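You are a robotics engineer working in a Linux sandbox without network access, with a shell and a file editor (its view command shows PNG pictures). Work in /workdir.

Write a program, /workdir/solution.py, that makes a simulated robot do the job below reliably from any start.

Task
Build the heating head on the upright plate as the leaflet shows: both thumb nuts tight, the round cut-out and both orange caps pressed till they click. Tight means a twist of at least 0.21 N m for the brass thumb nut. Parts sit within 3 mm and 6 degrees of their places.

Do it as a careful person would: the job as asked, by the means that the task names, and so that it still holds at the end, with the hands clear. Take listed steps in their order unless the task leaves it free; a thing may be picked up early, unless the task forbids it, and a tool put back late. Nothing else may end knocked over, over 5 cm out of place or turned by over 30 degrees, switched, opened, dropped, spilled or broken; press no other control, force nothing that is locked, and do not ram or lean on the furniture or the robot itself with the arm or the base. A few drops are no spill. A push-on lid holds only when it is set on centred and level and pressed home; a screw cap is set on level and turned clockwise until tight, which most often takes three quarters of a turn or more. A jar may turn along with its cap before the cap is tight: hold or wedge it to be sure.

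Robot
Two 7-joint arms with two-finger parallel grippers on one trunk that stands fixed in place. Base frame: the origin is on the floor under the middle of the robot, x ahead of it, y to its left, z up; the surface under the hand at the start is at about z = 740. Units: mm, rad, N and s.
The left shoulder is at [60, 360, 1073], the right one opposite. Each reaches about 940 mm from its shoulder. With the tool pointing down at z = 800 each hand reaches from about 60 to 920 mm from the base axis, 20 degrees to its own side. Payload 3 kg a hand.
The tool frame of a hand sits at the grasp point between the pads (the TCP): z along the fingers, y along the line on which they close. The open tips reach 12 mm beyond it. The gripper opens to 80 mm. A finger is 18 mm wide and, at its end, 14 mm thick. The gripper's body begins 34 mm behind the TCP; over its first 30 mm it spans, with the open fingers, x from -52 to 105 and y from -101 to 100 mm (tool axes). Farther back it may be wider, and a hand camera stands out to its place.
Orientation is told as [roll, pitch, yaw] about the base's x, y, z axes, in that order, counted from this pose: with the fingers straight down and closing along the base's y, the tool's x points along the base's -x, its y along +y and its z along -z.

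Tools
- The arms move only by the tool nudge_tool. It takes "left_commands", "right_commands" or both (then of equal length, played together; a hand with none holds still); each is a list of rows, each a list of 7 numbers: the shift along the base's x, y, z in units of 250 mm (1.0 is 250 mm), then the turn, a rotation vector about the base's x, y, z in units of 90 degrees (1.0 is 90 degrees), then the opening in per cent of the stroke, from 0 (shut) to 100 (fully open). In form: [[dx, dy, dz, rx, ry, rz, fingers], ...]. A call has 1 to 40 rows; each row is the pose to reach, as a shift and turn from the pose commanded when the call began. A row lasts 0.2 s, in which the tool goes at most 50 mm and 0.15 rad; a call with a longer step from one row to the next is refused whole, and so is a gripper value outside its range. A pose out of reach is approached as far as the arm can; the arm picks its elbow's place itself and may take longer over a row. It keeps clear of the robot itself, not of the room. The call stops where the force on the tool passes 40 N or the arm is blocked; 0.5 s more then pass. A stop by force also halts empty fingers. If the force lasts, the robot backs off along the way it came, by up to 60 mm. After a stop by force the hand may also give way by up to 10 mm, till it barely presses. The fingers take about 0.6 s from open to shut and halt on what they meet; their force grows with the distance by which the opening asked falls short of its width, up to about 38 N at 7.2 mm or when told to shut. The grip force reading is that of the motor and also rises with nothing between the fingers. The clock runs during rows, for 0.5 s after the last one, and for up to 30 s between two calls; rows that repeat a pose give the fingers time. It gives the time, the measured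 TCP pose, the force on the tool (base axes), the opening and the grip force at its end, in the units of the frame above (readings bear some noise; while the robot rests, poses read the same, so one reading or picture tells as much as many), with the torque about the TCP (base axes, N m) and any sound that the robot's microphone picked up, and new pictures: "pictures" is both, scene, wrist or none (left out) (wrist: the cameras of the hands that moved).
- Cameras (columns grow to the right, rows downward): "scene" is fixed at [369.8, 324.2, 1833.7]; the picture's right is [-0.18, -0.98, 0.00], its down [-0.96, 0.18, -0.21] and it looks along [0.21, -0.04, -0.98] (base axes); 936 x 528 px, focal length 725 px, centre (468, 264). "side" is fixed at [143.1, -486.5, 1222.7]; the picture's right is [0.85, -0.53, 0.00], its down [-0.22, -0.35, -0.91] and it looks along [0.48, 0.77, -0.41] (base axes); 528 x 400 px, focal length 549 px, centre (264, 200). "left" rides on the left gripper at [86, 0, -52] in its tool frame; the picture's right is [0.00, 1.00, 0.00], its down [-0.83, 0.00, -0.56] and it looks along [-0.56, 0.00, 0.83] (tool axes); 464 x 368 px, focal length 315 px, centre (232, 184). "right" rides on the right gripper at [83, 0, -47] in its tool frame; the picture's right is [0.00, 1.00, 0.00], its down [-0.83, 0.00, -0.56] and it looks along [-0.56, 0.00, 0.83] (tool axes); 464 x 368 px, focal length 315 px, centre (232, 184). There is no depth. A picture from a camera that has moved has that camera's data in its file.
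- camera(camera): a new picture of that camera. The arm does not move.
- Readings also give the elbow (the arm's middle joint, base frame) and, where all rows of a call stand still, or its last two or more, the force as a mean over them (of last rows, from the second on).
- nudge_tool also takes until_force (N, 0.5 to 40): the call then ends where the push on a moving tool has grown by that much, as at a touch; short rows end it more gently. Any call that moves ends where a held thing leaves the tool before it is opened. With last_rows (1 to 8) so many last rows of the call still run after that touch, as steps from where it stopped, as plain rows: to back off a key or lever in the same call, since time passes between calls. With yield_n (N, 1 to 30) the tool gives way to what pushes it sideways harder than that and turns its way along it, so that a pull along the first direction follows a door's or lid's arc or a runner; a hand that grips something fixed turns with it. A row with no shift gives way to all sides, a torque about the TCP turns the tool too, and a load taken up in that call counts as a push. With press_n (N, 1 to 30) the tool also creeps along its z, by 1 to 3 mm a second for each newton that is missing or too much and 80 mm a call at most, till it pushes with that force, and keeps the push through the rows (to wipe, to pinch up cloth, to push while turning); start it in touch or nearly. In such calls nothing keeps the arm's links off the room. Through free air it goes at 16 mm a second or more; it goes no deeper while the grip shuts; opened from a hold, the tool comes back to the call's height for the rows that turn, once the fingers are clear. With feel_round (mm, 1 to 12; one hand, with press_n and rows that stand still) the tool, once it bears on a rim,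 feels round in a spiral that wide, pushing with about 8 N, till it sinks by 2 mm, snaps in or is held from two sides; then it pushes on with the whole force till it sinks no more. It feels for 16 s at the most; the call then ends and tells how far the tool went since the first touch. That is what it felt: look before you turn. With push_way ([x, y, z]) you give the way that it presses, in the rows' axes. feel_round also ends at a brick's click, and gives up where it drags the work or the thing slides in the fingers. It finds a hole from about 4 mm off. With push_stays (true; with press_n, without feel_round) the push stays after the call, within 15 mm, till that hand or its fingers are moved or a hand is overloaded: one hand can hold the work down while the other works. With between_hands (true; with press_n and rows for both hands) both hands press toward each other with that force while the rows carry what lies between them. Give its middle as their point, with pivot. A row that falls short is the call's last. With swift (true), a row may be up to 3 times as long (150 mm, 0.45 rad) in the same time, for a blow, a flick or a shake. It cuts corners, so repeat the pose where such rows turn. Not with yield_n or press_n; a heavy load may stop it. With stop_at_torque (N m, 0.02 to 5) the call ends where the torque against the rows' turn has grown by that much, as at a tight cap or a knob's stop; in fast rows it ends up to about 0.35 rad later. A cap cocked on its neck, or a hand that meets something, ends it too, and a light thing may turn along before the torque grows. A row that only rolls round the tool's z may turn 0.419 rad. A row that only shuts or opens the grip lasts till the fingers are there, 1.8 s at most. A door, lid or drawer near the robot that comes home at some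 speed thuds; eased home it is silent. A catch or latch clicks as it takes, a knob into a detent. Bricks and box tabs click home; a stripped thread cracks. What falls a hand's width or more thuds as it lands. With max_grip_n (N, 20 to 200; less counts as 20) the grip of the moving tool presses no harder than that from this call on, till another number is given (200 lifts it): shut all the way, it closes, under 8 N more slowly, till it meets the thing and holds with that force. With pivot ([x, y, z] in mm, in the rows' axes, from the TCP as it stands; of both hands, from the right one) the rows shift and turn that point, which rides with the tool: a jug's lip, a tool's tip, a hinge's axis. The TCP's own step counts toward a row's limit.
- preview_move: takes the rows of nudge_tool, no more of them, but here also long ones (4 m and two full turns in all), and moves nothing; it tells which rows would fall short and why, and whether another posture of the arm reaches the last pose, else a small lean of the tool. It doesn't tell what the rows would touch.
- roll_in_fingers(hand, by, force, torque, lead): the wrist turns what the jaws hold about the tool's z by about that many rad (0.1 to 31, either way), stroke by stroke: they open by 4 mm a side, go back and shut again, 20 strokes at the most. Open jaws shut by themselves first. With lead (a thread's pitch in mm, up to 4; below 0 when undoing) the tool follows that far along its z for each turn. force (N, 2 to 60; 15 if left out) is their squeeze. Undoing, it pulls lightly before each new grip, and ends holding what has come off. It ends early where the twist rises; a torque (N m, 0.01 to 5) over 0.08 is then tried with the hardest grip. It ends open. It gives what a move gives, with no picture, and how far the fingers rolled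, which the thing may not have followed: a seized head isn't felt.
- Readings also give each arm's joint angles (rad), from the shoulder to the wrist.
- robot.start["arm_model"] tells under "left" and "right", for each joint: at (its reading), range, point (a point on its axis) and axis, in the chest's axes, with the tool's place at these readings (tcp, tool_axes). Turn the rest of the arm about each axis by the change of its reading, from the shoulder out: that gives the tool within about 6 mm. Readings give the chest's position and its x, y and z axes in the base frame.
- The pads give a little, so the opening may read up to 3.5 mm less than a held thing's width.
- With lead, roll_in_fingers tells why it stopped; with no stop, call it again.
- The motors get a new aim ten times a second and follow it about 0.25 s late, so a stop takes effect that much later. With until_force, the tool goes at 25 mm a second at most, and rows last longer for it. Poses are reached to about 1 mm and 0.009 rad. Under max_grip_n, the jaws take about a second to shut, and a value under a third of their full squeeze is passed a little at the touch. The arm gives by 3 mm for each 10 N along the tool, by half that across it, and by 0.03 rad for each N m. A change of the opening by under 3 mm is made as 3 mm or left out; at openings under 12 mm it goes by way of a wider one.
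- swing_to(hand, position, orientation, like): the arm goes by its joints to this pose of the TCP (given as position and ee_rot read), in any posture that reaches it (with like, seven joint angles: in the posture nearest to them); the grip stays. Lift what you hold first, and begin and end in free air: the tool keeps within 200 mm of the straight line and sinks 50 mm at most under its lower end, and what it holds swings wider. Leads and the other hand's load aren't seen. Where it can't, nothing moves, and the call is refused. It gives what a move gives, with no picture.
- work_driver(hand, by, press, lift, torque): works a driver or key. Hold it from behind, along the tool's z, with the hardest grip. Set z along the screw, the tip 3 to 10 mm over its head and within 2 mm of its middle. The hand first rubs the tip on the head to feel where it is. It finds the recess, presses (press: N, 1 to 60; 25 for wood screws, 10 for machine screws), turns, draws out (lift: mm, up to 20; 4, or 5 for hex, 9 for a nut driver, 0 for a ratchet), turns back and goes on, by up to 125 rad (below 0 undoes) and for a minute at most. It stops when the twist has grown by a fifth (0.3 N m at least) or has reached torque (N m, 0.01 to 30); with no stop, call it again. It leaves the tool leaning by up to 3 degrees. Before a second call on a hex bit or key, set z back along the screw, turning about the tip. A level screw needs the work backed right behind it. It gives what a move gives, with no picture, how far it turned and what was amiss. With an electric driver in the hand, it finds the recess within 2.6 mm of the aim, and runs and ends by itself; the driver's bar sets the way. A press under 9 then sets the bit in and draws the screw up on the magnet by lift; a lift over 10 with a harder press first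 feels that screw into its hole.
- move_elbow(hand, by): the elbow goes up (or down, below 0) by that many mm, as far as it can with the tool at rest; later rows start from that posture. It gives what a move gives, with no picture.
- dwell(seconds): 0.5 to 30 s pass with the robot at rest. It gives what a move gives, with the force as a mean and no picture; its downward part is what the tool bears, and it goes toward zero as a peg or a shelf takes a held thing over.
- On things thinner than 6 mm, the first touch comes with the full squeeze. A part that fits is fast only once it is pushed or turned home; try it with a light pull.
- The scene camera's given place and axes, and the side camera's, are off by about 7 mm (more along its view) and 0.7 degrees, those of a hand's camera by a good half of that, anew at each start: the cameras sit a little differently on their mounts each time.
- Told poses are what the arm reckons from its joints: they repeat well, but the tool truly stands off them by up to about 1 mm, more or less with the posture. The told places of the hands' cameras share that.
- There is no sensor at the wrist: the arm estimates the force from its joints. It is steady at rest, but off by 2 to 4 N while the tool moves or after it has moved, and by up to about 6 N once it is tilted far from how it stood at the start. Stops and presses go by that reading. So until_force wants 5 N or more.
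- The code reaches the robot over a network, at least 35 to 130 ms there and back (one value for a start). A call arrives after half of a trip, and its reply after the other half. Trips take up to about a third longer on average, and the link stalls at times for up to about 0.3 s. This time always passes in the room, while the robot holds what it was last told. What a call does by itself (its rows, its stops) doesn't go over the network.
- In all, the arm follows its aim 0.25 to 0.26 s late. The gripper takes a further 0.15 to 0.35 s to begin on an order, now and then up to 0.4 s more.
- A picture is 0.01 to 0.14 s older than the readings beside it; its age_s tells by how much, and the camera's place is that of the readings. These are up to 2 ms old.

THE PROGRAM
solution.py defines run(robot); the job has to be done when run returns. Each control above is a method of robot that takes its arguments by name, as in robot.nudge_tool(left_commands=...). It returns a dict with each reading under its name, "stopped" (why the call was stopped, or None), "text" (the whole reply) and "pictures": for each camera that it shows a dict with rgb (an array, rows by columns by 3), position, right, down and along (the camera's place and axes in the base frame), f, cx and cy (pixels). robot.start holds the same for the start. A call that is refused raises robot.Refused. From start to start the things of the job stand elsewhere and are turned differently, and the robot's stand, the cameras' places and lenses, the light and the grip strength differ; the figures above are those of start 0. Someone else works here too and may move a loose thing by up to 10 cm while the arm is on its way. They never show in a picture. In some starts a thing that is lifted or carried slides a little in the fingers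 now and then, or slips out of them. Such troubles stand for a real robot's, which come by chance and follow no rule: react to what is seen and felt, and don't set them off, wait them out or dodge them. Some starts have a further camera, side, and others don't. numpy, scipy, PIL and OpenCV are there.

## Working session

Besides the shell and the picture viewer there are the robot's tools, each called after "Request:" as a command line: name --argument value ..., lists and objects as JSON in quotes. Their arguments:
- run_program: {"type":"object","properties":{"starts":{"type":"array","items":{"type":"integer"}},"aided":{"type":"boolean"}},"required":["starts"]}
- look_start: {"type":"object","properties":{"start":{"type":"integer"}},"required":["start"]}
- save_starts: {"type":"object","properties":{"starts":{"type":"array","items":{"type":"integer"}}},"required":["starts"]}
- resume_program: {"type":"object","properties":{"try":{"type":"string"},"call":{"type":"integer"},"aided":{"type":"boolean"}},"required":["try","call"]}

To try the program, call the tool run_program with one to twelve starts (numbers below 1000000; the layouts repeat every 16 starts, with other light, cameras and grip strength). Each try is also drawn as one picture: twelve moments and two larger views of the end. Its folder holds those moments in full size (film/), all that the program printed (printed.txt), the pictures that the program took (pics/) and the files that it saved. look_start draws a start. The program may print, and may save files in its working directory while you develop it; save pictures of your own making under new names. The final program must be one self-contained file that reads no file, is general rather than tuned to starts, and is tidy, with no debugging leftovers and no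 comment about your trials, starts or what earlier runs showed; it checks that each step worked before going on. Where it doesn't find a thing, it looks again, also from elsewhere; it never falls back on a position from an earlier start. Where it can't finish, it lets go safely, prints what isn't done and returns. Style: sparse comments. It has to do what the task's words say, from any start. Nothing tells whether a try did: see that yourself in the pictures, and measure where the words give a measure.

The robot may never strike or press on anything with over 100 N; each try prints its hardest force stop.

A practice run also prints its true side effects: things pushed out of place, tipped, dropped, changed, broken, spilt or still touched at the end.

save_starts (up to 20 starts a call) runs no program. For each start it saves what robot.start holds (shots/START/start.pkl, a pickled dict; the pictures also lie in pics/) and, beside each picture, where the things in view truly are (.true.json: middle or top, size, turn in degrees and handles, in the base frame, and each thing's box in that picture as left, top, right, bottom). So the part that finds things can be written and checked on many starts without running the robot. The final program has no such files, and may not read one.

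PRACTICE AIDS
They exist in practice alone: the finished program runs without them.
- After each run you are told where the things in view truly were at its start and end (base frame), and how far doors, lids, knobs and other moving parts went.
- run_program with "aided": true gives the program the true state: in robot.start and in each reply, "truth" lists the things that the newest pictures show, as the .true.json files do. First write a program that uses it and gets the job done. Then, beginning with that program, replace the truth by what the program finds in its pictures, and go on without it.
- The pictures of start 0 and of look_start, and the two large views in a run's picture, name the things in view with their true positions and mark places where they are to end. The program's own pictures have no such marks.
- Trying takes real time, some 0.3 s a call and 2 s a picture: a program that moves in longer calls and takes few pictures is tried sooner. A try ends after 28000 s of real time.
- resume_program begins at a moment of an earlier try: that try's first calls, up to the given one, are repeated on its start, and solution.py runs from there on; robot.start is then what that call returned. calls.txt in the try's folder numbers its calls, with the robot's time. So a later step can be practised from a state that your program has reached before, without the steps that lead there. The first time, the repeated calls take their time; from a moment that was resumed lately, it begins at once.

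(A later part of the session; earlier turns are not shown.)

```bash
cd /workdir/dev; cat synth.py; cat /tmp/gen.log; ls -la ../data | head -60
```

```text
import os; os.environ['OPENBLAS_NUM_THREADS']='1'
import sys,time,pickle; sys.path.insert(0,'/workdir/src'); sys.path.insert(0,'/workdir/dev')
from a_shapes import *
import a_shapes as S
f4=np.float32
# name: (srgb colour, metal, gloss, colour jitter, texture)
MAT=dict(table=((170,158,135),0,0,.025,'cloud'),wood=((170,122,70),0,.02,.07,'grain'),pad=((168,117,62),0,.03,.06,'spots'),base=((88,47,34),0,.05,.08,'cloud'),
 alu=((152,150,152),.55,.3,.04,'alu'),holder=((160,156,154),.4,.2,.04,'alu'),steel=((150,148,150),.6,.6,.04,'alu'),zinc=((165,170,163),.85,1.,.04,'speck'),washer=((150,154,150),.8,1.,.04,'alu'),
 brass=((170,122,28),.8,.9,.08,None),flange=((40,37,37),0,.06,.05,'cloud'),tube=((24,23,21),0,.05,.05,None),black=((30,29,28),0,.08,.05,None),rubber=((42,40,39),0,.01,.04,None),
 finger=((185,186,188),0,.05,.04,None),blue=((30,52,130),0,.15,.10,None),orange=((210,90,38),0,.08,.07,None),red=((185,30,36),0,.08,.08,None),button=((135,22,24),0,.08,.08,None),
 cream=((175,155,115),0,.05,.04,None),white=((195,190,182),0,.1,.03,None),yellow=((170,172,25),0,.08,.08,None),green=((22,135,72),0,.08,.08,None),paper=((200,194,190),0,0,.03,'leaflet'),card=((190,184,180),0,0,.03,None),
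 tape=((175,168,162),0,0,.04,'text'),wall=((180,175,172),0,0,.06,'cloud'),floor=((40,110,90),0,0,.2,'patch'),bench=((32,32,36),0,.02,.1,None),robot=((205,205,208),0,.15,.04,None),
 clip=((205,155,25),0,.06,.06,None),junk0=((0,0,0),0,.1,0,None),junk1=((0,0,0),0,.1,0,None),junk2=((0,0,0),.5,.5,0,None))
MI={k:i for i,k in enumerate(MAT)}; TEX=[v[4] for v in MAT.values()]
def nrm(T):
    N=np.cross(T[:,1]-T[:,0],T[:,2]-T[:,0]); return N/(np.linalg.norm(N,axis=1,keepdims=True)+1e-12)
class Vis:
    def __init__(s,*pieces,crease=.8):
        s.T=np.concatenate([m.triangles for m,_ in pieces]); s.mat=np.concatenate([np.full(len(m.triangles),MI[n]) for m,n in pieces])
        N=nrm(s.T); V=np.repeat(N[:,None],3,1).reshape(-1,3); key=np.unique(np.round(s.T.reshape(-1,3),2),axis=0,return_inverse=True)[1].ravel()
        out=V.copy(); o=np.argsort(key); 
        if crease<1:
          for g in np.split(o,np.flatnonzero(np.diff(key[o]))+1):
            n=V[g]; u=np.unique(np.round(n,3),axis=0); out[g]=((n@u.T)>crease)@u
        s.N=(out/np.linalg.norm(out,axis=1,keepdims=True)).reshape(-1,3,3)
        P=s.T.reshape(-1,3); s.c=(P.min(0)+P.max(0))/2; s.r=np.linalg.norm(P-s.c,axis=1).max()
W='background'
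def La(profile,count=24): return lathe(W,profile,count=count)
def ring(r,h,bore,cb,c): return La([(cb,0),(r-c,0),(r,c),(r,h-c),(r-c,h),(cb,h),(bore,h-(cb-bore)),(bore,cb-bore),(cb,0)])
def Bx(x,y,z0,z1,c=0,at=(0,0)): return prism(rectangle(x,y,c)+at,z0,z1,W)
def holed(hx,hy,z0,z1,holes,corner=0):
    """plate with holes (x,y,outline,depth or None)"""
    out=[band(loop(rectangle(hx,hy,corner),z0),loop(rectangle(hx,hy,corner),z1),W,0)]
    holes=sorted(holes,key=lambda h:h[0]); cuts=[-hy]+[(a[0]+a[1][:,1].max()+b[0]+b[1][:,1].min())/2 for a,b in zip(holes,holes[1:])]+[hy]
    for (y,o,depth),lo,hi in zip(holes,cuts,cuts[1:]):
        R=rectangle(hx,hy,corner); R=np.c_[R[:,0],R[:,1].clip(lo,hi)]
        if corner: R[np.isclose(R[:,1],lo)&(lo>-hy),0]=np.sign(R[np.isclose(R[:,1],lo)&(lo>-hy),0])*hx; R[np.isclose(R[:,1],hi)&(hi<hy),0]=np.sign(R[np.isclose(R[:,1],hi)&(hi<hy),0])*hx
        c=o.mean(0)+(0,y); I=o+(0,y); ang=lambda P:np.arctan2(P[:,1]-c[1],P[:,0]-c[0])
        A=np.unique(np.round(np.r_[ang(R),ang(I)],6))
        def hit(P):
            d=np.c_[np.cos(A),np.sin(A)]; e=np.roll(P,-1,0)-P; k=np.abs(e).sum(1)>1e-9; n=np.c_[e[:,1],-e[:,0]][k]; den=d@n.T
            return c+d*np.where(den>1e-9,((P[k]-c)*n).sum(1)/np.where(den>1e-9,den,1),1e9).min(1)[:,None]
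        O,J=hit(R),hit(I); zb=z0 if depth is None else z1-depth
        out+=[band(loop(O,z1),loop(J,z1),W,0),band(loop(I,z1),loop(I,zb),W,0)]
        out+=[band(loop(J,z0),loop(O,z0),W,0)] if depth is None else [lid(I,zb,W,0),lid(R,z0,W,0,False)]
    return join(out)
C16=lambda r:circle(r,20)*1.008
def rivets(pts,z): return join([La([(3.2,z),(2.6,z+.7),(1.2,z+1.1),(0,z+1.2)],10).at(shift(x,y)) for x,y in pts])
def knurl():
    o=circle(14,72)*np.where(np.arange(72)%3==0,.955,1.003)[:,None]
    return band(loop(o*.96,5),loop(o,5.7),W,0)+band(loop(o,5.7),loop(o,14.3),W,0)+band(loop(o,14.3),loop(o*.96,15),W,0)+band(loop(o*.96,15),loop(circle(3.7,72),15),W,0)+band(loop(circle(7,72),5),loop(o*.96,5),W,0)
def sub(m,name): k=m.labels//3==CLASSES.index(name); return Mesh(m.triangles[k],m.labels[k])
def tagvis():
    r=circle(8); b=np.vstack([r[18:],r[:7],[(-19,8),(-19,-8)]]); A=np.arctan2(b[:,1],b[:,0]); A=np.unique(np.r_[A,np.linspace(-3.1,3.1,20)]); d=np.c_[np.cos(A),np.sin(A)]
    e=np.roll(b,-1,0)-b; n=np.c_[e[:,1],-e[:,0]]; den=d@n.T; O=d*np.where(den>1e-9,(b*n).sum(1)/np.where(den>1e-9,den,1),1e9).min(1)[:,None]; J=d*3.4
    blade=join([band(loop(O,0),loop(O,1.8),W,0),band(loop(O,1.8),loop(J,1.8),W,0),band(loop(J,1.8),loop(J,0),W,0),band(loop(J,0),loop(O,0),W,0)])
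    F=shift(z=5)@turn(Y,90*DEG); o=rectangle(5,6,2.5)
    sl=join([lid(o*.75,-38,W,0,False),band(loop(o*.75,-38),loop(o,-36.8),W,0),band(loop(o,-36.8),loop(o,-20.2),W,0),band(loop(o,-20.2),loop(o*.75,-19),W,0),lid(o*.75,-19,W,0)])
    return Vis((blade,'brass'),(sl.at(F),'yellow'),(Bx(5.1,1.6,-38.1,-18.9).at(F),'green'))
H4=lambda:[(y,C16(r),None) for y,r in four_holes(3.5,5.4)]
side=lambda r,x,y,z:lid(circle(r,16),0,W,0).at(shift(x,y,z)@turn(Y,np.sign(x)*90*DEG))
VIS=dict(
 plate=Vis((holed(11,70,-100,0,[(-37,C16(3.5),32),(37,C16(4),25),(0,rectangle(4.5,23.5,3),63)]),'alu'),(sub(MESHES['plate'],'rod'),'zinc'),(side(7,-11.05,37,-14),'red'),(join([side(3.7,x,y,-55) for x in(-11.05,11.05) for y in(-41,41)]),'black')),
 holder=Vis((holed(21.5,80.5,10,40,[(0,rectangle(11.4,70.5),25)]),'holder'),(Bx(45,95,0,10,1.5),'base'),(rivets([(x,y) for x in(-36,36) for y in(-86,86)],10),'washer'),(Bx(6,36,10,10.1,0,(-33,0)),'tape')),
 rack=Vis((holed(24,80,0,34,[(y,C16(r)-(4,0),d) for y,r,d in[(-62,4.8,8),(-22,4.8,8),(22,3.8,20),(62,3.4,28)]]).at(shift(-24))+holed(24,80,0,34,[(0,rectangle(4.7,24)+(6,0),30)]).at(shift(24)),'wood'),(rivets([(34,-66),(34,66)],34),'washer')),
 board=Vis((sub(MESHES['board'],'wood'),'wood'),(sub(MESHES['board'],'rod')+rivets([(34,0)],8),'washer')),
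 leaflet=Vis((MESHES['leaflet'],'paper'),(Bx(90,150,0,2,0,(100,0))+Bx(130,150,-2,0,0,(130,0)).at(shift(190)@turn(Y,-104*DEG)),'card')),
 element=Vis((sub(MESHES['element'],'tube'),'tube'),(sub(MESHES['element'],'rod'),'zinc')),tag=tagvis(),
 link=Vis((La([(0,0),(2.7,0),(3.5,.8),(3.5,22)]),'zinc'),(La([(3.5,22),(6,22),(6.5,22.5),(6.5,36.2),(5.7,37),(0,37)]),'red')),
 sensor=Vis((La([(0,0),(2.2,0),(3,1),(3,30)])+La([(0,30),(6.7,30),(6.7,41.7),(5.7,42.5),(0,42.5)],6),'brass'),(La([(3.9,42.5),(3.9,45.3),(3.3,46),(0,46)]),'black')),
 bead=Vis((ring(7.5,13,2.5,3.4,.7),'blue')),spacer=Vis((ring(8,18,3.6,4.4,.7),'steel')),washer=Vis((ring(7.9,1.8,3.3,3.5,.2),'washer')),
 nut=Vis((knurl()+La([(3.7,15),(3.1,14.4),(3.1,.6),(3.7,0),(7,0),(7,5)]),'brass'),crease=.93),
 cutout=Vis((La([(0,0),(7.2,0),(8,.8),(8,6)]),'steel'),(La([(8,6),(7.9,6),(7.9,16.1),(7.3,16.8),(0,16.8)]),'cream'),(La([(2.5,16.8),(2.5,19.5),(2.2,19.8),(0,19.8)]),'button')),
 bush=Vis((La([(3,0),(4.5,0),(4.5,8),(7.5,8),(7.5,18.3),(6.8,19),(3.4,19),(2.5,18.1),(2.5,.5),(3,0)]),'white')),
 cap=Vis((La([(0,12),(2.2,12),(2.2,1),(3.2,0),(6.2,0),(6.5,.3),(6.5,14),(4.7,16),(0,16)]),'orange')),
 shield=Vis((holed(26.5,74,10,12,H4())+Bx(1,74,0,10,0,(25.5,0))+Bx(1,74,0,10,0,(-25.5,0)),'steel')),pad=Vis((holed(22,72,0,10,H4(),3),'pad')),
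 flange=Vis((holed(25,74,0,10,H4()+[(0,C16(8.4),4)],6)+join([Bx(21,1,10,13,0,(0,y)) for y in(-66.5,-45.5,45.5,66.5)]),'flange')))
LAB=dict(MESHES); LAB['plate']=MESHES['plate']+prism(rectangle(11,70),-100,-74,'plate'); LAB['leaflet']=MESHES['leaflet']+Mesh(VIS['leaflet'].T[VIS['leaflet'].mat==MI['card']],label('leaflet',0))
def add(name,vis,cls,kind=0):
    VIS[name]=vis; LAB[name]=Mesh(vis.T,label(cls,kind))
r0=np.random.default_rng(0)
def fingervis(r):
    a=9+r.normal(0,.15); t=7.7+r.normal(0,.2); c=r.uniform(1,3); across=turn(X,-90*DEG); y1=r.uniform(.8,2.2); y0=r.uniform(-.4,.2)
    cen=np.array([0,-2.9]); O=rectangle(a,9.15,.2)+cen; I=rectangle(a-r.uniform(0,1),9.15-r.uniform(0,1),c)+cen
    pad=join([band(loop(I,y0+1),loop(O,y1+1),W,0),band(loop(O,y1+1),loop(O,t),W,0),lid(O,t,W,0),lid(I,y0+1,W,0,False)]); g=r.uniform(1,2)
    for sx in(-1,1):
        for sz in(-1,1):
            Q=np.clip((I-cen)*(sx,sz),g*.4,None)*(sx,sz)+cen; Q2=np.clip((I-cen)*(sx,sz)*.97,g,None)*(sx,sz)+cen
            pad+=band(loop(Q2,y0),loop(Q,y0+1),W,0)+lid(Q2,y0,W,0,False)
    pad=pad.at(across); k=t+r.uniform(4.2,5)
    tip=prism(rectangle(a-.2,9.1)+cen,t,k,W).at(across)
    body=band(loop(rectangle(10.5,5)+(0,21+r.normal()),-24),loop(rectangle(a-.2,(k-t+1)/2)+(0,(k+t-1)/2),-6.3),W,0)+prism(rectangle(10.5,5)+(0,21),-40,-24,W)
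    return Vis((pad,'rubber'),(tip+body,'finger'),crease=1),Mesh(pad.triangles,label('rubber',0))+tip+body
for i in range(12): VIS[f'finger{i}'],LAB[f'finger{i}']=fingervis(r0); LAB[f'finger{i}'].labels=np.where(LAB[f'finger{i}'].labels<3,0,LAB[f'finger{i}'].labels)
add('knob',Vis((La([(0,0),(11,0),(11,2.5),(10,2.6),(9,15),(8,16),(0,16)],18),'black'),(Bx(3.5,.6,16,16.1,0,(4,0)),'white'),crease=.97),'clutter')
add('clip',Vis((Bx(14,6,5,11,1)+Bx(4,6,0,5,1,(10,0))+Bx(4,6,0,5,1,(-10,0)),'clip')),'clutter')
add('motor',Vis((Bx(38,19,0,30,6),'steel'),(Bx(6,20,0,32,5,(44,0))+Bx(4,4,30,30.2,2,(10,0)),'black'),(La([(2,0),(2,15),(0,15)],8).at(shift(-38,0,15)@turn(Y,-90*DEG)),'zinc')),'clutter')
add('sink',Vis((Bx(20,12,0,3)+join([Bx(.7,12,3,22,0,(x,0)) for x in np.linspace(-19,19,9)]),'alu')),'clutter')
for i in range(40):
    ps=[]
    for j in range(r0.integers(1,5)):
        h=r0.uniform(3,30); m=Bx(*r0.uniform(3,35,2),0,h,r0.choice([0,2])) if r0.random()<.7 else La([(0,0),(q:=r0.choice([r0.uniform(2,4),r0.uniform(10,25)]),0),(q,h),(0,h)],12)
        ps.append((m.at(shift(*r0.normal(0,12,2),j*r0.uniform(0,5))@turn(Z,r0.choice([0,r0.uniform(0,6)]))),r0.choice(['junk0','junk1','junk2','green','black'])))
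    add(f'junk{i}',Vis(*ps),'clutter')
def grid(x0,x1,y0,y1,n):
    xs=np.linspace(x0,x1,n+1); ys=np.linspace(y0,y1,n+1)
    return join([lid(np.array([(b,d),(a,d),(a,c),(b,c)]),0,W,0) for a,b in zip(xs,xs[1:]) for c,d in zip(ys,ys[1:])])
add('robot',Vis((La([(0,0),(70,0),(70,20),(55,60),(55,200),(40,260),(0,280)],16),'robot'),(La([(56,120),(56,135)],16),'black')),W)
add('bench',Vis((Bx(90,300,-30,25),'bench')),W)
LEAF=(cv2.imread('/workdir/dev/leaflet.png')[...,::-1]/f4(200)).astype(f4)**2.2
LEAFS=[cv2.GaussianBlur(LEAF,(0,0),s) for s in(.3,.8,1.5)]
TXT=np.full((48,288),255,'u1'); cv2.putText(TXT,'HEATING HEAD',(14,37),0,1.17,25,4,cv2.LINE_AA); TXT=TXT/f4(255)
def noise(n,s,r): 
    k=np.fft.fftfreq(n); K=k[:,None]**2+k**2; a=np.fft.ifft2(np.fft.fft2(r.normal(size=(n,n)))*np.exp(-K*(2*np.pi*s)**2/2)).real; return (a/a.std()).astype(f4)
NZ=noise(256,2,r0); NZ=(NZ*.35+noise(256,6,r0)*.55+noise(256,16,r0)*.75); N1=noise(256,2,r0)
def samp(t,u,v,border=cv2.BORDER_WRAP):
    n=len(u); m=-n%1024; u=np.pad(u.astype(f4),(0,m)).reshape(-1,1024); v=np.pad(v.astype(f4),(0,m)).reshape(-1,1024)
    if border==cv2.BORDER_WRAP: u%=256; v%=256
    o=cv2.remap(t,u,v,cv2.INTER_LINEAR,borderMode=border); return o.reshape(n+m,-1)[:n].squeeze(-1) if t.ndim==2 else o.reshape(n+m,-1)[:n]
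HEIGHT=dict(element=120,link=37,sensor=46,bead=13,spacer=18,shield=12,pad=10,flange=13,tag=10,washer=1.8,nut=15,cutout=19.8,bush=19,cap=16)
WIDTH=dict(element=42,link=13,sensor=12.5,bead=15,spacer=16,shield=53,pad=44,flange=50,tag=12,washer=15.8,nut=28,cutout=16,bush=15,cap=13)
ORDER=[('element',0,-63),('link',37,-22),('sensor',-37,-30),('bead',19,1),('bead',-19,1),('spacer',56,0),('spacer',-56,0),('shield',0,8),('pad',0,20),('flange',0,30),('tag',56,40),('washer',-56,40),
 ('nut',56,41.8),('nut',-56,41.8),('cutout',0,36),('bush',19,32),('bush',-19,32),('cap',19,51),('cap',-19,51)]
R0=pose(rotation=np.diag([-1.,1,-1])); MOUNT=pose((86.35,0,-52.1),np.array([(0,1,0),(-.827,0,-.562),(-.562,0,.827)]).T)
def jit(r,t,a): return pose(r.normal(0,t,3),spin(r.normal(0,a*DEG,3)))
def rest(name,F,z):
    F=F.copy(); F[2,3]+=z-apply(F,VIS[name].T.reshape(-1,3))[:,2].min(); return F
def loose(name,r,xy,z):
    u=r.random(); tilt=0
    if name in('cap','cutout'): tilt=90 if u<.8 else 0 if u<.93 else 180
    elif name in('link','sensor'): tilt=0 if u<.72 else 84 if u<.97 else 180
    elif name=='element': tilt=90
    elif name in('tag','washer'): tilt=0 if u<.6 else r.uniform(5,55) if u<.9 else 180
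    elif name in('bead','spacer','bush','nut'): tilt=0 if u<.8 else 90 if u<.93 else 180
    elif u>.95: tilt=180
    ax=turn(Z,r.uniform(0,7)) if name in('tag','sensor') else np.eye(4)
    return rest(name,shift(*xy)@turn(Z,r.uniform(0,7))@turn(Y,tilt*DEG)@ax,z)
def scene(r):
    I=[]; P=shift(655,300,853)@turn(Z,r.normal(0,.03)); RK=shift(602+r.normal(0,15),525+r.normal(0,15),740)@turn(Z,r.normal(0,.05)); B=shift(602+r.normal(0,15),75+r.normal(0,15),740)@turn(Z,r.normal(0,.05))
    LF=shift(r.uniform(760,880),r.uniform(230,480),740)@turn(Z,r.normal(0,.1))
    I+=[('plate',P),('holder',P@shift(z=-113)),('rack',RK),('board',B),('leaflet',LF)]
    k=0 if r.random()<.2 else r.integers(0,20); mode=r.choice(['look','plate','grasp','hold'],p=[.56,.17,.07,.20]); held=None; foci=[]; lo=[]
    if k==19 and mode in('hold',): k=18
    hot=np.array([r.uniform(350,850),r.uniform(-130,850)]); taken=[]
    def ground(xy,rad):
        for F,hx,hy,z in((P,24,83,None),(RK,48,80,774),(B,48,84,748),(P,45,95,750),(LF@shift(100),95,210,None)):
            q=np.abs(apply(inverse(F),[*xy,0])[:2])-(hx,hy)
            if q.max()<-3 and rad<30 and z: return z
            if q.max()<rad*.7: return None
        return 740
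    def spot(rad,near=None):
        for t in range(30):
            xy=near+r.normal(0,25,2) if near is not None and t<10 else hot+r.normal(0,38,2) if r.random()<(.55 if rad<30 else .25) else np.array([r.uniform(320,860),r.uniform(-140,880)])
            z=ground(xy,rad)
            if z and all(np.hypot(*(xy-c))>(rad+q)*(.55 if max(rad,q)>50 else .95) for c,q in taken): break
        taken.append((xy,rad)); return xy,z or 740
    es=jit(r,.4,.6) if k<8 else jit(r,.15,.1); dz=r.normal(0,.8)
    for i,(n,y,z) in enumerate(ORDER):
        F=P@(es if n in('element','bead','cap') else np.eye(4))@shift(0,y,z+(dz if n in('element','bead','cap') else 0))@jit(r,.2,.2 if n in('shield','pad','flange','element') else 1)
        if n=='tag': F=F@turn(Z,r.normal(0,.07))
        elif n not in('element','shield','pad','flange'): F=F@turn(Z,r.uniform(0,7))
        if i<k:
            if i==k-1 and r.random()<.25: F=F@shift(z=r.uniform(0,max(3,48-z) if n!='element' else 30))@jit(r,0,2 if n in('shield','pad','flange','element') else 6)
            I.append((n,F)); foci.append((apply(F,VIS[n].c),1+3*(i>=k-2)))
        elif i==k and mode=='hold': held=(n,F)
        else:
            if n=='element' and r.random()<.9: F=RK@shift(30,0,4)@jit(r,.5,1.5)
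< truncated lines 168-199 >
            G=shift(r.uniform(-32,-24) if n=='tag' else 0,r.normal(0,15) if flat else 0,gz)@turn(Z,gy)@turn(Y,tilt)@R0@shift(r.normal(0,1.5),r.normal(0,.2))@turn(Y,r.normal(0,.06))
            if r.random()<.65: F=shift(r.normal(0,2),r.normal(0,2))@F; F[2,3]=max(F[2,3],(853+(57 if n not in('element','link','sensor','cutout') else 0)))+r.uniform(-8,25)
            else: xy,z=spot(20); F=shift(*xy,z+r.choice([r.uniform(0,30),r.uniform(30,220)]))@turn(Z,r.uniform(0,7))@turn(Y,r.choice([0,r.uniform(-1.6,1.6)]) if n in('cap','cutout') else r.normal(0,.1))@pose(rotation=F[:3,:3])
            H=F@G; width=WIDTH[n]-r.uniform(0,2); I.append((n,F@turn(Z,0 if flat or n in('element','tag') else r.normal(0,.1)+gy)))
            foc=[apply(F,VIS[n].c+r.uniform(-1,1,3)*np.ptp(VIS[n].T.reshape(-1,3),axis=0)*.45),apply(F,(0,0,r.uniform(-15,5))),H[:3,3]]
        else:
            c=apply(F,VIS[n].c); H=shift(*(c+r.normal(0,2,3)))@shift(z=r.uniform(5,50)+(50 if n=='element' else 0))@turn(Z,yaw)@turn(Y,r.choice([0,r.uniform(-.5,.9)]))@R0
            width=min(80,WIDTH[n]+r.uniform(4,40)); foc=[c,c,H[:3,3]]
    fn=f'finger{r.integers(12)}'; I+=[(fn,H@shift(y=width/2)),(fn,H@turn(Z,np.pi)@shift(y=width/2))]
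    if r.random()<.12: foc=foc+[apply(H,(0,r.choice([-1,1])*(width/2+4),3))]*2
    return I,H@M,foc
GRID={}
def render(I,CAM,f,centre,size,r,ss=2):
    """centre: principal point in crop pixel coordinates"""
    inv=inverse(CAM); w,h=size[0]*ss,size[1]*ss; F=f*ss; c=(np.array(centre)+.5)*ss-.5
    pl=np.array([(1,0,c[0]/F),(-1,0,(w-c[0])/F),(0,1,c[1]/F),(0,-1,(h-c[1])/F)]); pl/=np.linalg.norm(pl,axis=1,keepdims=True)
    I=[(n,A,inv@A) for n,A in I]; I=[(n,A,Q) for n,A,Q in I if (pl@apply(Q,VIS[n].c)).min()>-VIS[n].r]
    u,v=np.meshgrid(np.arange(w,dtype=f4),np.arange(h,dtype=f4)); ray=np.stack([(u-f4(c[0]))/f4(F),(v-f4(c[1]))/f4(F),np.ones_like(u)],-1).reshape(-1,3)@CAM[:3,:3].T.astype(f4); eye=CAM[:3,3].astype(f4)
    t=(740-eye[2])/np.minimum(ray[:,2],-.02); Pw=eye+ray*t[:,None]; mat=np.zeros(w*h,int); N=np.zeros((w*h,3),f4); N[:,2]=1
    mat[Pw[:,0]>r.uniform(1000,1150)]=MI['wall']; mat[Pw[:,1]>r.uniform(900,1050)]=MI['wall']; mat[Pw[:,0]<r.uniform(150,300)]=MI[r.choice(['floor','bench','wall'])]
    L=Pw.copy(); lab=np.zeros(w*h,'u1'); isf=np.zeros(w*h,bool)
    if I:
        T=np.concatenate([apply(Q,VIS[n].T) for n,A,Q in I]); idx,iz=rasterize(T,F,c,(w,h)); idx=idx.ravel(); iz=iz.ravel(); k=np.flatnonzero((idx>=0)&(iz*t>.999)); ti=idx[k]
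        used,ti=np.unique(ti,return_inverse=True); Tw=apply(CAM,T[used]); Nw=np.concatenate([VIS[n].N@A[:3,:3].T for n,A,Q in I])[used]
        own=np.concatenate([np.full(len(VIS[n].T),i) for i,(n,A,Q) in enumerate(I)])[used]
        Pw[k]=eye+ray[k]/iz[k,None].astype(f4); mat[k]=np.concatenate([VIS[n].mat for n,A,Q in I])[used][ti]
        E=np.stack([Tw[:,1]-Tw[:,0],Tw[:,2]-Tw[:,0],nrm(Tw)],1); G=np.linalg.solve(E,np.stack([Nw[:,1]-Nw[:,0],Nw[:,2]-Nw[:,0],0*Nw[:,0]],1)).astype(f4)
        N[k]=Nw[:,0].astype(f4)[ti]+np.einsum('ni,nij->nj',Pw[k]-Tw[:,0].astype(f4)[ti],G[ti]); o=own[ti]
        for i in np.unique(own):
            q=k[o==i]; n,A,_=I[i]; A=inverse(A@shift(z=5)@turn(Y,-60*DEG) if n=='leaflet' else A); L[q]=apply(A,Pw[q]); isf[q]=n.startswith('finger')
        idx,iz=rasterize(np.concatenate([apply(Q,LAB[n].triangles) for n,A,Q in I]),F,c,(w,h)); idx=idx.ravel(); k=np.flatnonzero((idx>=0)&(iz.ravel()*t>.999)); lab[k]=np.concatenate([LAB[n].labels for n,A,Q in I])[idx[k]]
    col=np.array([m[0] for m in MAT.values()],f4)/255
    for j in('junk0','junk1'): col[MI[j]]=np.array([(30,140,60),(200,200,200),(30,30,32),(120,120,125),(90,45,35),(20,90,50),(220,215,200),(190,30,30),(205,160,30)][r.integers(9)])/255*r.uniform(.8,1.1)
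    col[MI['junk2']]=r.uniform(.4,.7)
    J=np.array([m[3] for m in MAT.values()])[:,None]; col=(col*np.exp(r.normal(0,1,col.shape)*J*.55+r.normal(0,.06,(len(col),1))))**2.2
    if r.random()<.15: col[0]*=np.exp(r.normal(0,.05,3)+r.normal(0,.25))
    met=(np.array([m[1] for m in MAT.values()])*r.uniform(.6,1.3,len(col))).clip(0,1).astype(f4); glo=(np.array([m[2] for m in MAT.values()])*r.uniform(.3,1.6,len(col))).astype(f4)
    alb=col.astype(f4)[mat]; dist=np.median(np.linalg.norm(Pw[::97]-eye,axis=1))
    for m in np.flatnonzero(np.bincount(mat)):
        tx=TEX[m]
        if not tx: continue
        q=np.flatnonzero(mat==m); x,y,z=L[q].T; a,b=r.uniform(0,256,2); g=1
        if tx=='cloud': s=r.uniform(.15,.6); g=1+r.uniform(.02,.1)*samp(NZ,(x+z)*s+a,(y+z*.7)*s+b)
        elif tx=='patch': alb[q[samp(NZ,x*.3+a,y*.3+b)>.3]]=.3
        elif tx=='grain': g=1+r.uniform(.04,.17)*samp(NZ,(x+z)*r.uniform(.8,2.5)+a+y*r.normal(0,.15),y*.2+b)
        elif tx=='spots': g=1-r.uniform(.05,.2)*(samp(N1,(x+z)*1.3+a,(y+z)*1.3+b)-.6).clip(0)+.04*samp(NZ,x+a,y+b)
        elif tx=='alu':
            g=1+r.uniform(0,.05)*samp(NZ,(x+z)*2+a,(y+z*.3)*2+b); s=r.choice([.03,.1,.3])*(np.abs(N[q,2])>.9)+.02
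            N[q,0]+=s*samp(NZ,(x+z)*2+b,y*.7+a); N[q,1]+=s*samp(NZ,(x+z)*2+a,y*.7+b)
        elif tx=='speck':
            g=1+r.uniform(.05,.25)*samp(N1,(x-y)*3+a,z*r.uniform(1.5,4)+b); N[q,2]+=r.choice([.05,.15,.4])*np.sin(z*r.uniform(4,6.5)); N[q,0]+=.12*samp(N1,(x-y)*3+b,z*3+a)
        elif tx=='text': g=samp(TXT,(36-y)*4,(-27-x)*4,cv2.BORDER_REPLICATE)
        elif tx=='leaflet':
            c3=samp(LEAFS[min(2,int(dist/150))],(y+210)*2.5,x*2.5,cv2.BORDER_REPLICATE); c3[z<-.5]=r.uniform(.7,1); alb[q]*=c3[:,r.permutation(3)] if r.random()<.08 else c3; continue
        alb[q]*=np.asarray(g,f4).clip(.05)[...,None]
    N/=np.sqrt((N*N).sum(1))[:,None]; ray/=np.sqrt((ray*ray).sum(1))[:,None]; dn=(ray*N).sum(1); Rf=ray-2*dn[:,None]*N
    Ls=np.c_[r.normal(0,.6,(3,2)),np.ones(3)]; Ls[2]=-ray[len(ray)//2]+r.normal(0,.3,3)
    if r.random()<.25: Ls[0]=ray[len(ray)//2+w//2]*(1,1,-1)+r.normal(0,.15,3)
    Ls=(Ls/np.linalg.norm(Ls,axis=1,keepdims=True)).astype(f4); kl=(r.uniform(0,1,3)*(.6,.4,.3)).astype(f4); amb=r.uniform(.35,1); hs=r.uniform(.2,.45)
    shade=(amb*(1-hs+hs*N[:,2])+(N@Ls.T).clip(0)@kl)/(amb+Ls[:,2].clip(0)@kl)
    tint=np.exp(r.normal(0,.03,3)+np.array([.06,0,-.1])*r.uniform(0,1.5)).astype(f4); shade=shade[:,None]*(1+(tint-1)*(1-N[:,2:]))
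    up=1/(1+np.exp(-Rf[:,2:]*f4(r.uniform(3,12)))); env=(col[0]/col[0].mean()*r.uniform(.45,1.05)).astype(f4)*(1-up)+up*(r.uniform(.5,1.3)+(r.uniform(-.45,.3))*Rf[:,2:].clip(0))*np.exp(r.normal(0,.03,3)).astype(f4)
    a,b=r.uniform(0,256,2); env*=np.exp(r.uniform(.05,.35)*samp(NZ,Rf[:,0]*25+Rf[:,2]*15+a,Rf[:,1]*25+b))[:,None]
    spec=np.exp((Rf@Ls.T-1)*np.exp(r.uniform(np.log(8),np.log(90),3)).astype(f4))@(r.uniform(0,1,3)*(9,5,1.5)).astype(f4)
    mm=met[mat][:,None]; gg=glo[mat][:,None]
    img=alb*((1-mm)*shade+mm*(env+gg*spec[:,None]))+(1-mm)*gg*(.12*spec[:,None]+.04*env*(1+4*(1+dn[:,None]).clip(0,1)**3))*(mm<.1)
    hz=Pw[:,2].reshape(h,w); ppm=F/dist; hz=np.where(isf.reshape(h,w),np.median(hz),hz).astype(f4); ao=np.ones((h,w),f4); small=cv2.resize(hz,(w//4,h//4),interpolation=cv2.INTER_NEAREST)
    for rad,kk in((r.uniform(1.5,4),r.uniform(.1,.6)),(r.uniform(6,16),r.uniform(.15,.9))):
        acc=np.zeros_like(small); n=12; sh=r.normal(0,.4,2)
        for j in range(n):
            d=rad*ppm/4*np.sqrt((j+.5)/n)*1.5; dx,dy=d*(np.cos(j*2.4)+sh[0]),d*(np.sin(j*2.4)+sh[1])
            dz=cv2.warpAffine(small,np.array([[1,0,dx],[0,1,dy]]),small.shape[::-1],flags=cv2.INTER_NEAREST,borderMode=cv2.BORDER_REPLICATE)-small
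            acc+=(dz/rad).clip(0,1)/(1+(dz/rad/6)**2)
        acc=cv2.GaussianBlur(acc/n,(0,0),max(.5,rad*ppm/4*.22)); ao*=1-kk*cv2.resize(acc,(w,h))*(.4+.6*np.abs(N[:,2]).reshape(h,w)+.3)
    ao=ao.ravel().clip(.12); ao[isf]=r.uniform(.6,1.3)
    hole=(lab%3==2)&~np.isin(mat,[MI[k] for k in('red','black','steel','zinc','tube')])|(lab%3==2)&np.isin(lab//3,[CLASSES.index(k) for k in('spacer','shield')])&(mat!=MI['zinc'])
    ao[hole]*=np.where(np.isin(lab[hole]//3,[14,15]),r.uniform(.5,1),r.uniform(.08,.6))
    s=r.uniform(.05,.25); a,b=r.uniform(0,256,2); sd=samp(NZ,(Pw[:,0]+Pw[:,2]*.4)*s+a,(Pw[:,1]-Pw[:,2]*.3)*s+b); ao*=1-r.uniform(0,.5)/(1+np.exp(-(sd-r.normal(.3,.5))*r.uniform(1,7)))
    img*=ao[:,None]*f4(np.exp(r.normal(0.03,.15))); img=img.clip(0); p=r.uniform(2,5); img=(img/(1+img**p)**(1/p))**f4(1/2.2); img=img.reshape(h,w,3)
    if ss>1:
        box=cv2.resize(img,size,interpolation=cv2.INTER_AREA)
        if r.random()<.4: ch=(np.indices(size[::-1]).sum(0)%2==0)[...,None] if r.random()<.0 else None; box=.5*box+.25*(img[::2,::2]+img[1::2,1::2])
        img=box
    return (img*255+.5).clip(0,255).astype('u1'),lab.reshape(h,w)
def sample(r,size=144):
    while True:
        I,CAM,foc=scene(r)
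        if CAM[2,3]<780 or (np.abs(CAM[:3,3]-(655,300,850))<(45,95,85)).all() or apply(inverse(I[4][1]@turn(Y,-60*DEG)),CAM[:3,3])[2]<40: continue
        out=[]; f=314.7*np.exp(r.normal(0,.04))
        for T in [foc[j] for j in r.permutation(len(foc))[:1+(r.random()<.3)]]:
            q=apply(inverse(CAM),T)
            if q[2]<40: continue
            uv=q[:2]/q[2]*f+(231.5,183.5)+r.normal(0,14,2); o=(uv-size/2).clip(-10,(474-size,385-size))
            out.append(render(I,CAM,f,(231.5,183.5)-o,(size,size),r))
        if out: return out
PAL=np.random.default_rng(3).integers(40,255,(22,3)); PAL[0]=0
PAL[1:]=[(70,70,70),(120,50,30),(150,150,190),(0,255,255),(170,120,60),(90,0,120),(255,0,0),(255,200,0),(0,60,255),(255,0,255),(120,200,160),(255,150,90),(60,110,90),(170,255,0),(255,150,200),(255,255,0),(0,200,0),(255,255,255),(255,100,0),(100,100,160),(200,0,100)]
def colour(lab): return (PAL[lab//3]*np.array([.7,1,.35])[lab%3][...,None]).astype('u1')
if __name__=='__main__':
    if sys.argv[1]=='show':
        from lib import sheet
        r=np.random.default_rng(int(sys.argv[2])); t=time.time(); o=[]
        while len(o)<72: o+=sample(r)
        print((time.time()-t)/len(o)); sheet([a for a,b in o[:72]],'../v/a.png',cols=12); sheet([colour(b)[::2,::2] for a,b in o[:72]],'../v/b.png',cols=12)
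    else:
        r=np.random.default_rng(int(sys.argv[2])); os.makedirs('/workdir/data',exist_ok=True)
        for s in range(int(sys.argv[3])):
            o=[]
            while len(o)<1000:
                try: o+=[(cv2.imencode('.jpg',a,[cv2.IMWRITE_JPEG_QUALITY,98,cv2.IMWRITE_JPEG_SAMPLING_FACTOR,cv2.IMWRITE_JPEG_SAMPLING_FACTOR_444])[1].tobytes(),cv2.imencode('.png',b)[1].tobytes()) for a,b in sample(r)]
                except np.linalg.LinAlgError: pass
            pickle.dump(o,open(f'/workdir/data/tmp{sys.argv[2]}','wb')); os.rename(f'/workdir/data/tmp{sys.argv[2]}',f'/workdir/data/syn_{sys.argv[2]}_{s}.pkl')
031_start112 1942 39s
031_start113 1764 75s
031_start115 2034 112s
031_start119 2123 146s
total 1403548
drwxr-xr-x  2 agent agent    12288 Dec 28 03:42 .
drwxr-xr-x 12 agent agent     4096 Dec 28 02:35 ..
-rw-r--r--  1 agent agent  5765736 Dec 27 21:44 real_j027_start0_0.pkl
-rw-r--r--  1 agent agent  5794194 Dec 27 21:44 real_j027_start0_1.pkl
-rw-r--r--  1 agent agent  5725187 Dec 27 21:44 real_j027_start0_2.pkl
-rw-r--r--  1 agent agent  5782056 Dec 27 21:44 real_j027_start0_3.pkl
-rw-r--r--  1 agent agent  5726811 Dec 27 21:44 real_j027_start0_4.pkl
-rw-r--r--  1 agent agent  5719015 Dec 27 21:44 real_j027_start0_5.pkl
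-rw-r--r--  1 agent agent  5090334 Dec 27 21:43 real_j028_start104_0.pkl
-rw-r--r--  1 agent agent  5043843 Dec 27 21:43 real_j028_start104_1.pkl
-rw-r--r--  1 agent agent  4991783 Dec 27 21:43 real_j028_start104_2.pkl
-rw-r--r--  1 agent agent  4973959 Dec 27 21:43 real_j028_start104_3.pkl
-rw-r--r--  1 agent agent  6082831 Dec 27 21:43 real_j028_start96_0.pkl
-rw-r--r--  1 agent agent  6100916 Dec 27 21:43 real_j028_start96_1.pkl
-rw-r--r--  1 agent agent  6080921 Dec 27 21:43 real_j028_start96_2.pkl
-rw-r--r--  1 agent agent  6111093 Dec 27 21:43 real_j028_start96_3.pkl
-rw-r--r--  1 agent agent  6057859 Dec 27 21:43 real_j028_start97_0.pkl
-rw-r--r--  1 agent agent  6081330 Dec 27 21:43 real_j028_start97_1.pkl
-rw-r--r--  1 agent agent  6086882 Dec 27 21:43 real_j028_start97_2.pkl
-rw-r--r--  1 agent agent  5507526 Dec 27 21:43 real_j028_start99_0.pkl
-rw-r--r--  1 agent agent  5572840 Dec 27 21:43 real_j028_start99_1.pkl
-rw-r--r--  1 agent agent  5035760 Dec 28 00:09 real_j029_start100_0.pkl
-rw-r--r--  1 agent agent  5077128 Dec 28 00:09 real_j029_start100_1.pkl
-rw-r--r--  1 agent agent  5064126 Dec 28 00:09 real_j029_start100_2.pkl
-rw-r--r--  1 agent agent  4990662 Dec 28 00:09 real_j029_start100_3.pkl
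-rw-r--r--  1 agent agent  5009073 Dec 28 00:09 real_j029_start100_4.pkl
-rw-r--r--  1 agent agent  3908070 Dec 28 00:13 real_j029_start101_0.pkl
-rw-r--r--  1 agent agent  3979555 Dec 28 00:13 real_j029_start101_1.pkl
-rw-r--r--  1 agent agent  3946774 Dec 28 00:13 real_j029_start101_2.pkl
-rw-r--r--  1 agent agent  3987884 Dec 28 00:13 real_j029_start101_3.pkl
-rw-r--r--  1 agent agent  5058197 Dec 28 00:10 real_j029_start102_0.pkl
-rw-r--r--  1 agent agent  4998148 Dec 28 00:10 real_j029_start102_1.pkl
-rw-r--r--  1 agent agent  5047174 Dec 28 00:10 real_j029_start102_2.pkl
-rw-r--r--  1 agent agent  4974218 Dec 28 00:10 real_j029_start102_3.pkl
-rw-r--r--  1 agent agent  5063168 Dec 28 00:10 real_j029_start102_4.pkl
-rw-r--r--  1 agent agent  5119684 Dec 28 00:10 real_j029_start102_5.pkl
-rw-r--r--  1 agent agent  4910217 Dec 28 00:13 real_j029_start103_0.pkl
-rw-r--r--  1 agent agent  4865182 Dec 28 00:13 real_j029_start103_1.pkl
-rw-r--r--  1 agent agent  4969263 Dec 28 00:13 real_j029_start103_2.pkl
-rw-r--r--  1 agent agent  5047501 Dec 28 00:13 real_j029_start103_3.pkl
-rw-r--r--  1 agent agent  5235553 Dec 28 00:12 real_j029_start105_0.pkl
-rw-r--r--  1 agent agent  5086770 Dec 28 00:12 real_j029_start105_1.pkl
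-rw-r--r--  1 agent agent  5180138 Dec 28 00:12 real_j029_start105_2.pkl
-rw-r--r--  1 agent agent  5182719 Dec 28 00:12 real_j029_start105_3.pkl
-rw-r--r--  1 agent agent  5223590 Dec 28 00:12 real_j029_start105_4.pkl
-rw-r--r--  1 agent agent  5225260 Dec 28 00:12 real_j029_start105_5.pkl
-rw-r--r--  1 agent agent  5005145 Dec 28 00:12 real_j029_start106_0.pkl
-rw-r--r--  1 agent agent  5057793 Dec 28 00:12 real_j029_start106_1.pkl
-rw-r--r--  1 agent agent  4994388 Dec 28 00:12 real_j029_start106_2.pkl
-rw-r--r--  1 agent agent  4908049 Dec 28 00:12 real_j029_start106_3.pkl
-rw-r--r--  1 agent agent  4960601 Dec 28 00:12 real_j029_start106_4.pkl
-rw-r--r--  1 agent agent  5853335 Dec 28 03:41 real_j031_start112_0.pkl
-rw-r--r--  1 agent agent  5846874 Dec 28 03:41 real_j031_start112_1.pkl
-rw-r--r--  1 agent agent  5923908 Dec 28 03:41 real_j031_start112_2.pkl
-rw-r--r--  1 agent agent  5843795 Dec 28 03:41 real_j031_start112_3.pkl
-rw-r--r--  1 agent agent  5847969 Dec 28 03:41 real_j031_start112_4.pkl
-rw-r--r--  1 agent agent  5394264 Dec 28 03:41 real_j031_start113_0.pkl
-rw-r--r--  1 agent agent  5491507 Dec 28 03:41 real_j031_start113_1.pkl
-rw-r--r--  1 agent agent  5510773 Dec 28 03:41 real_j031_start113_2.pkl
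```

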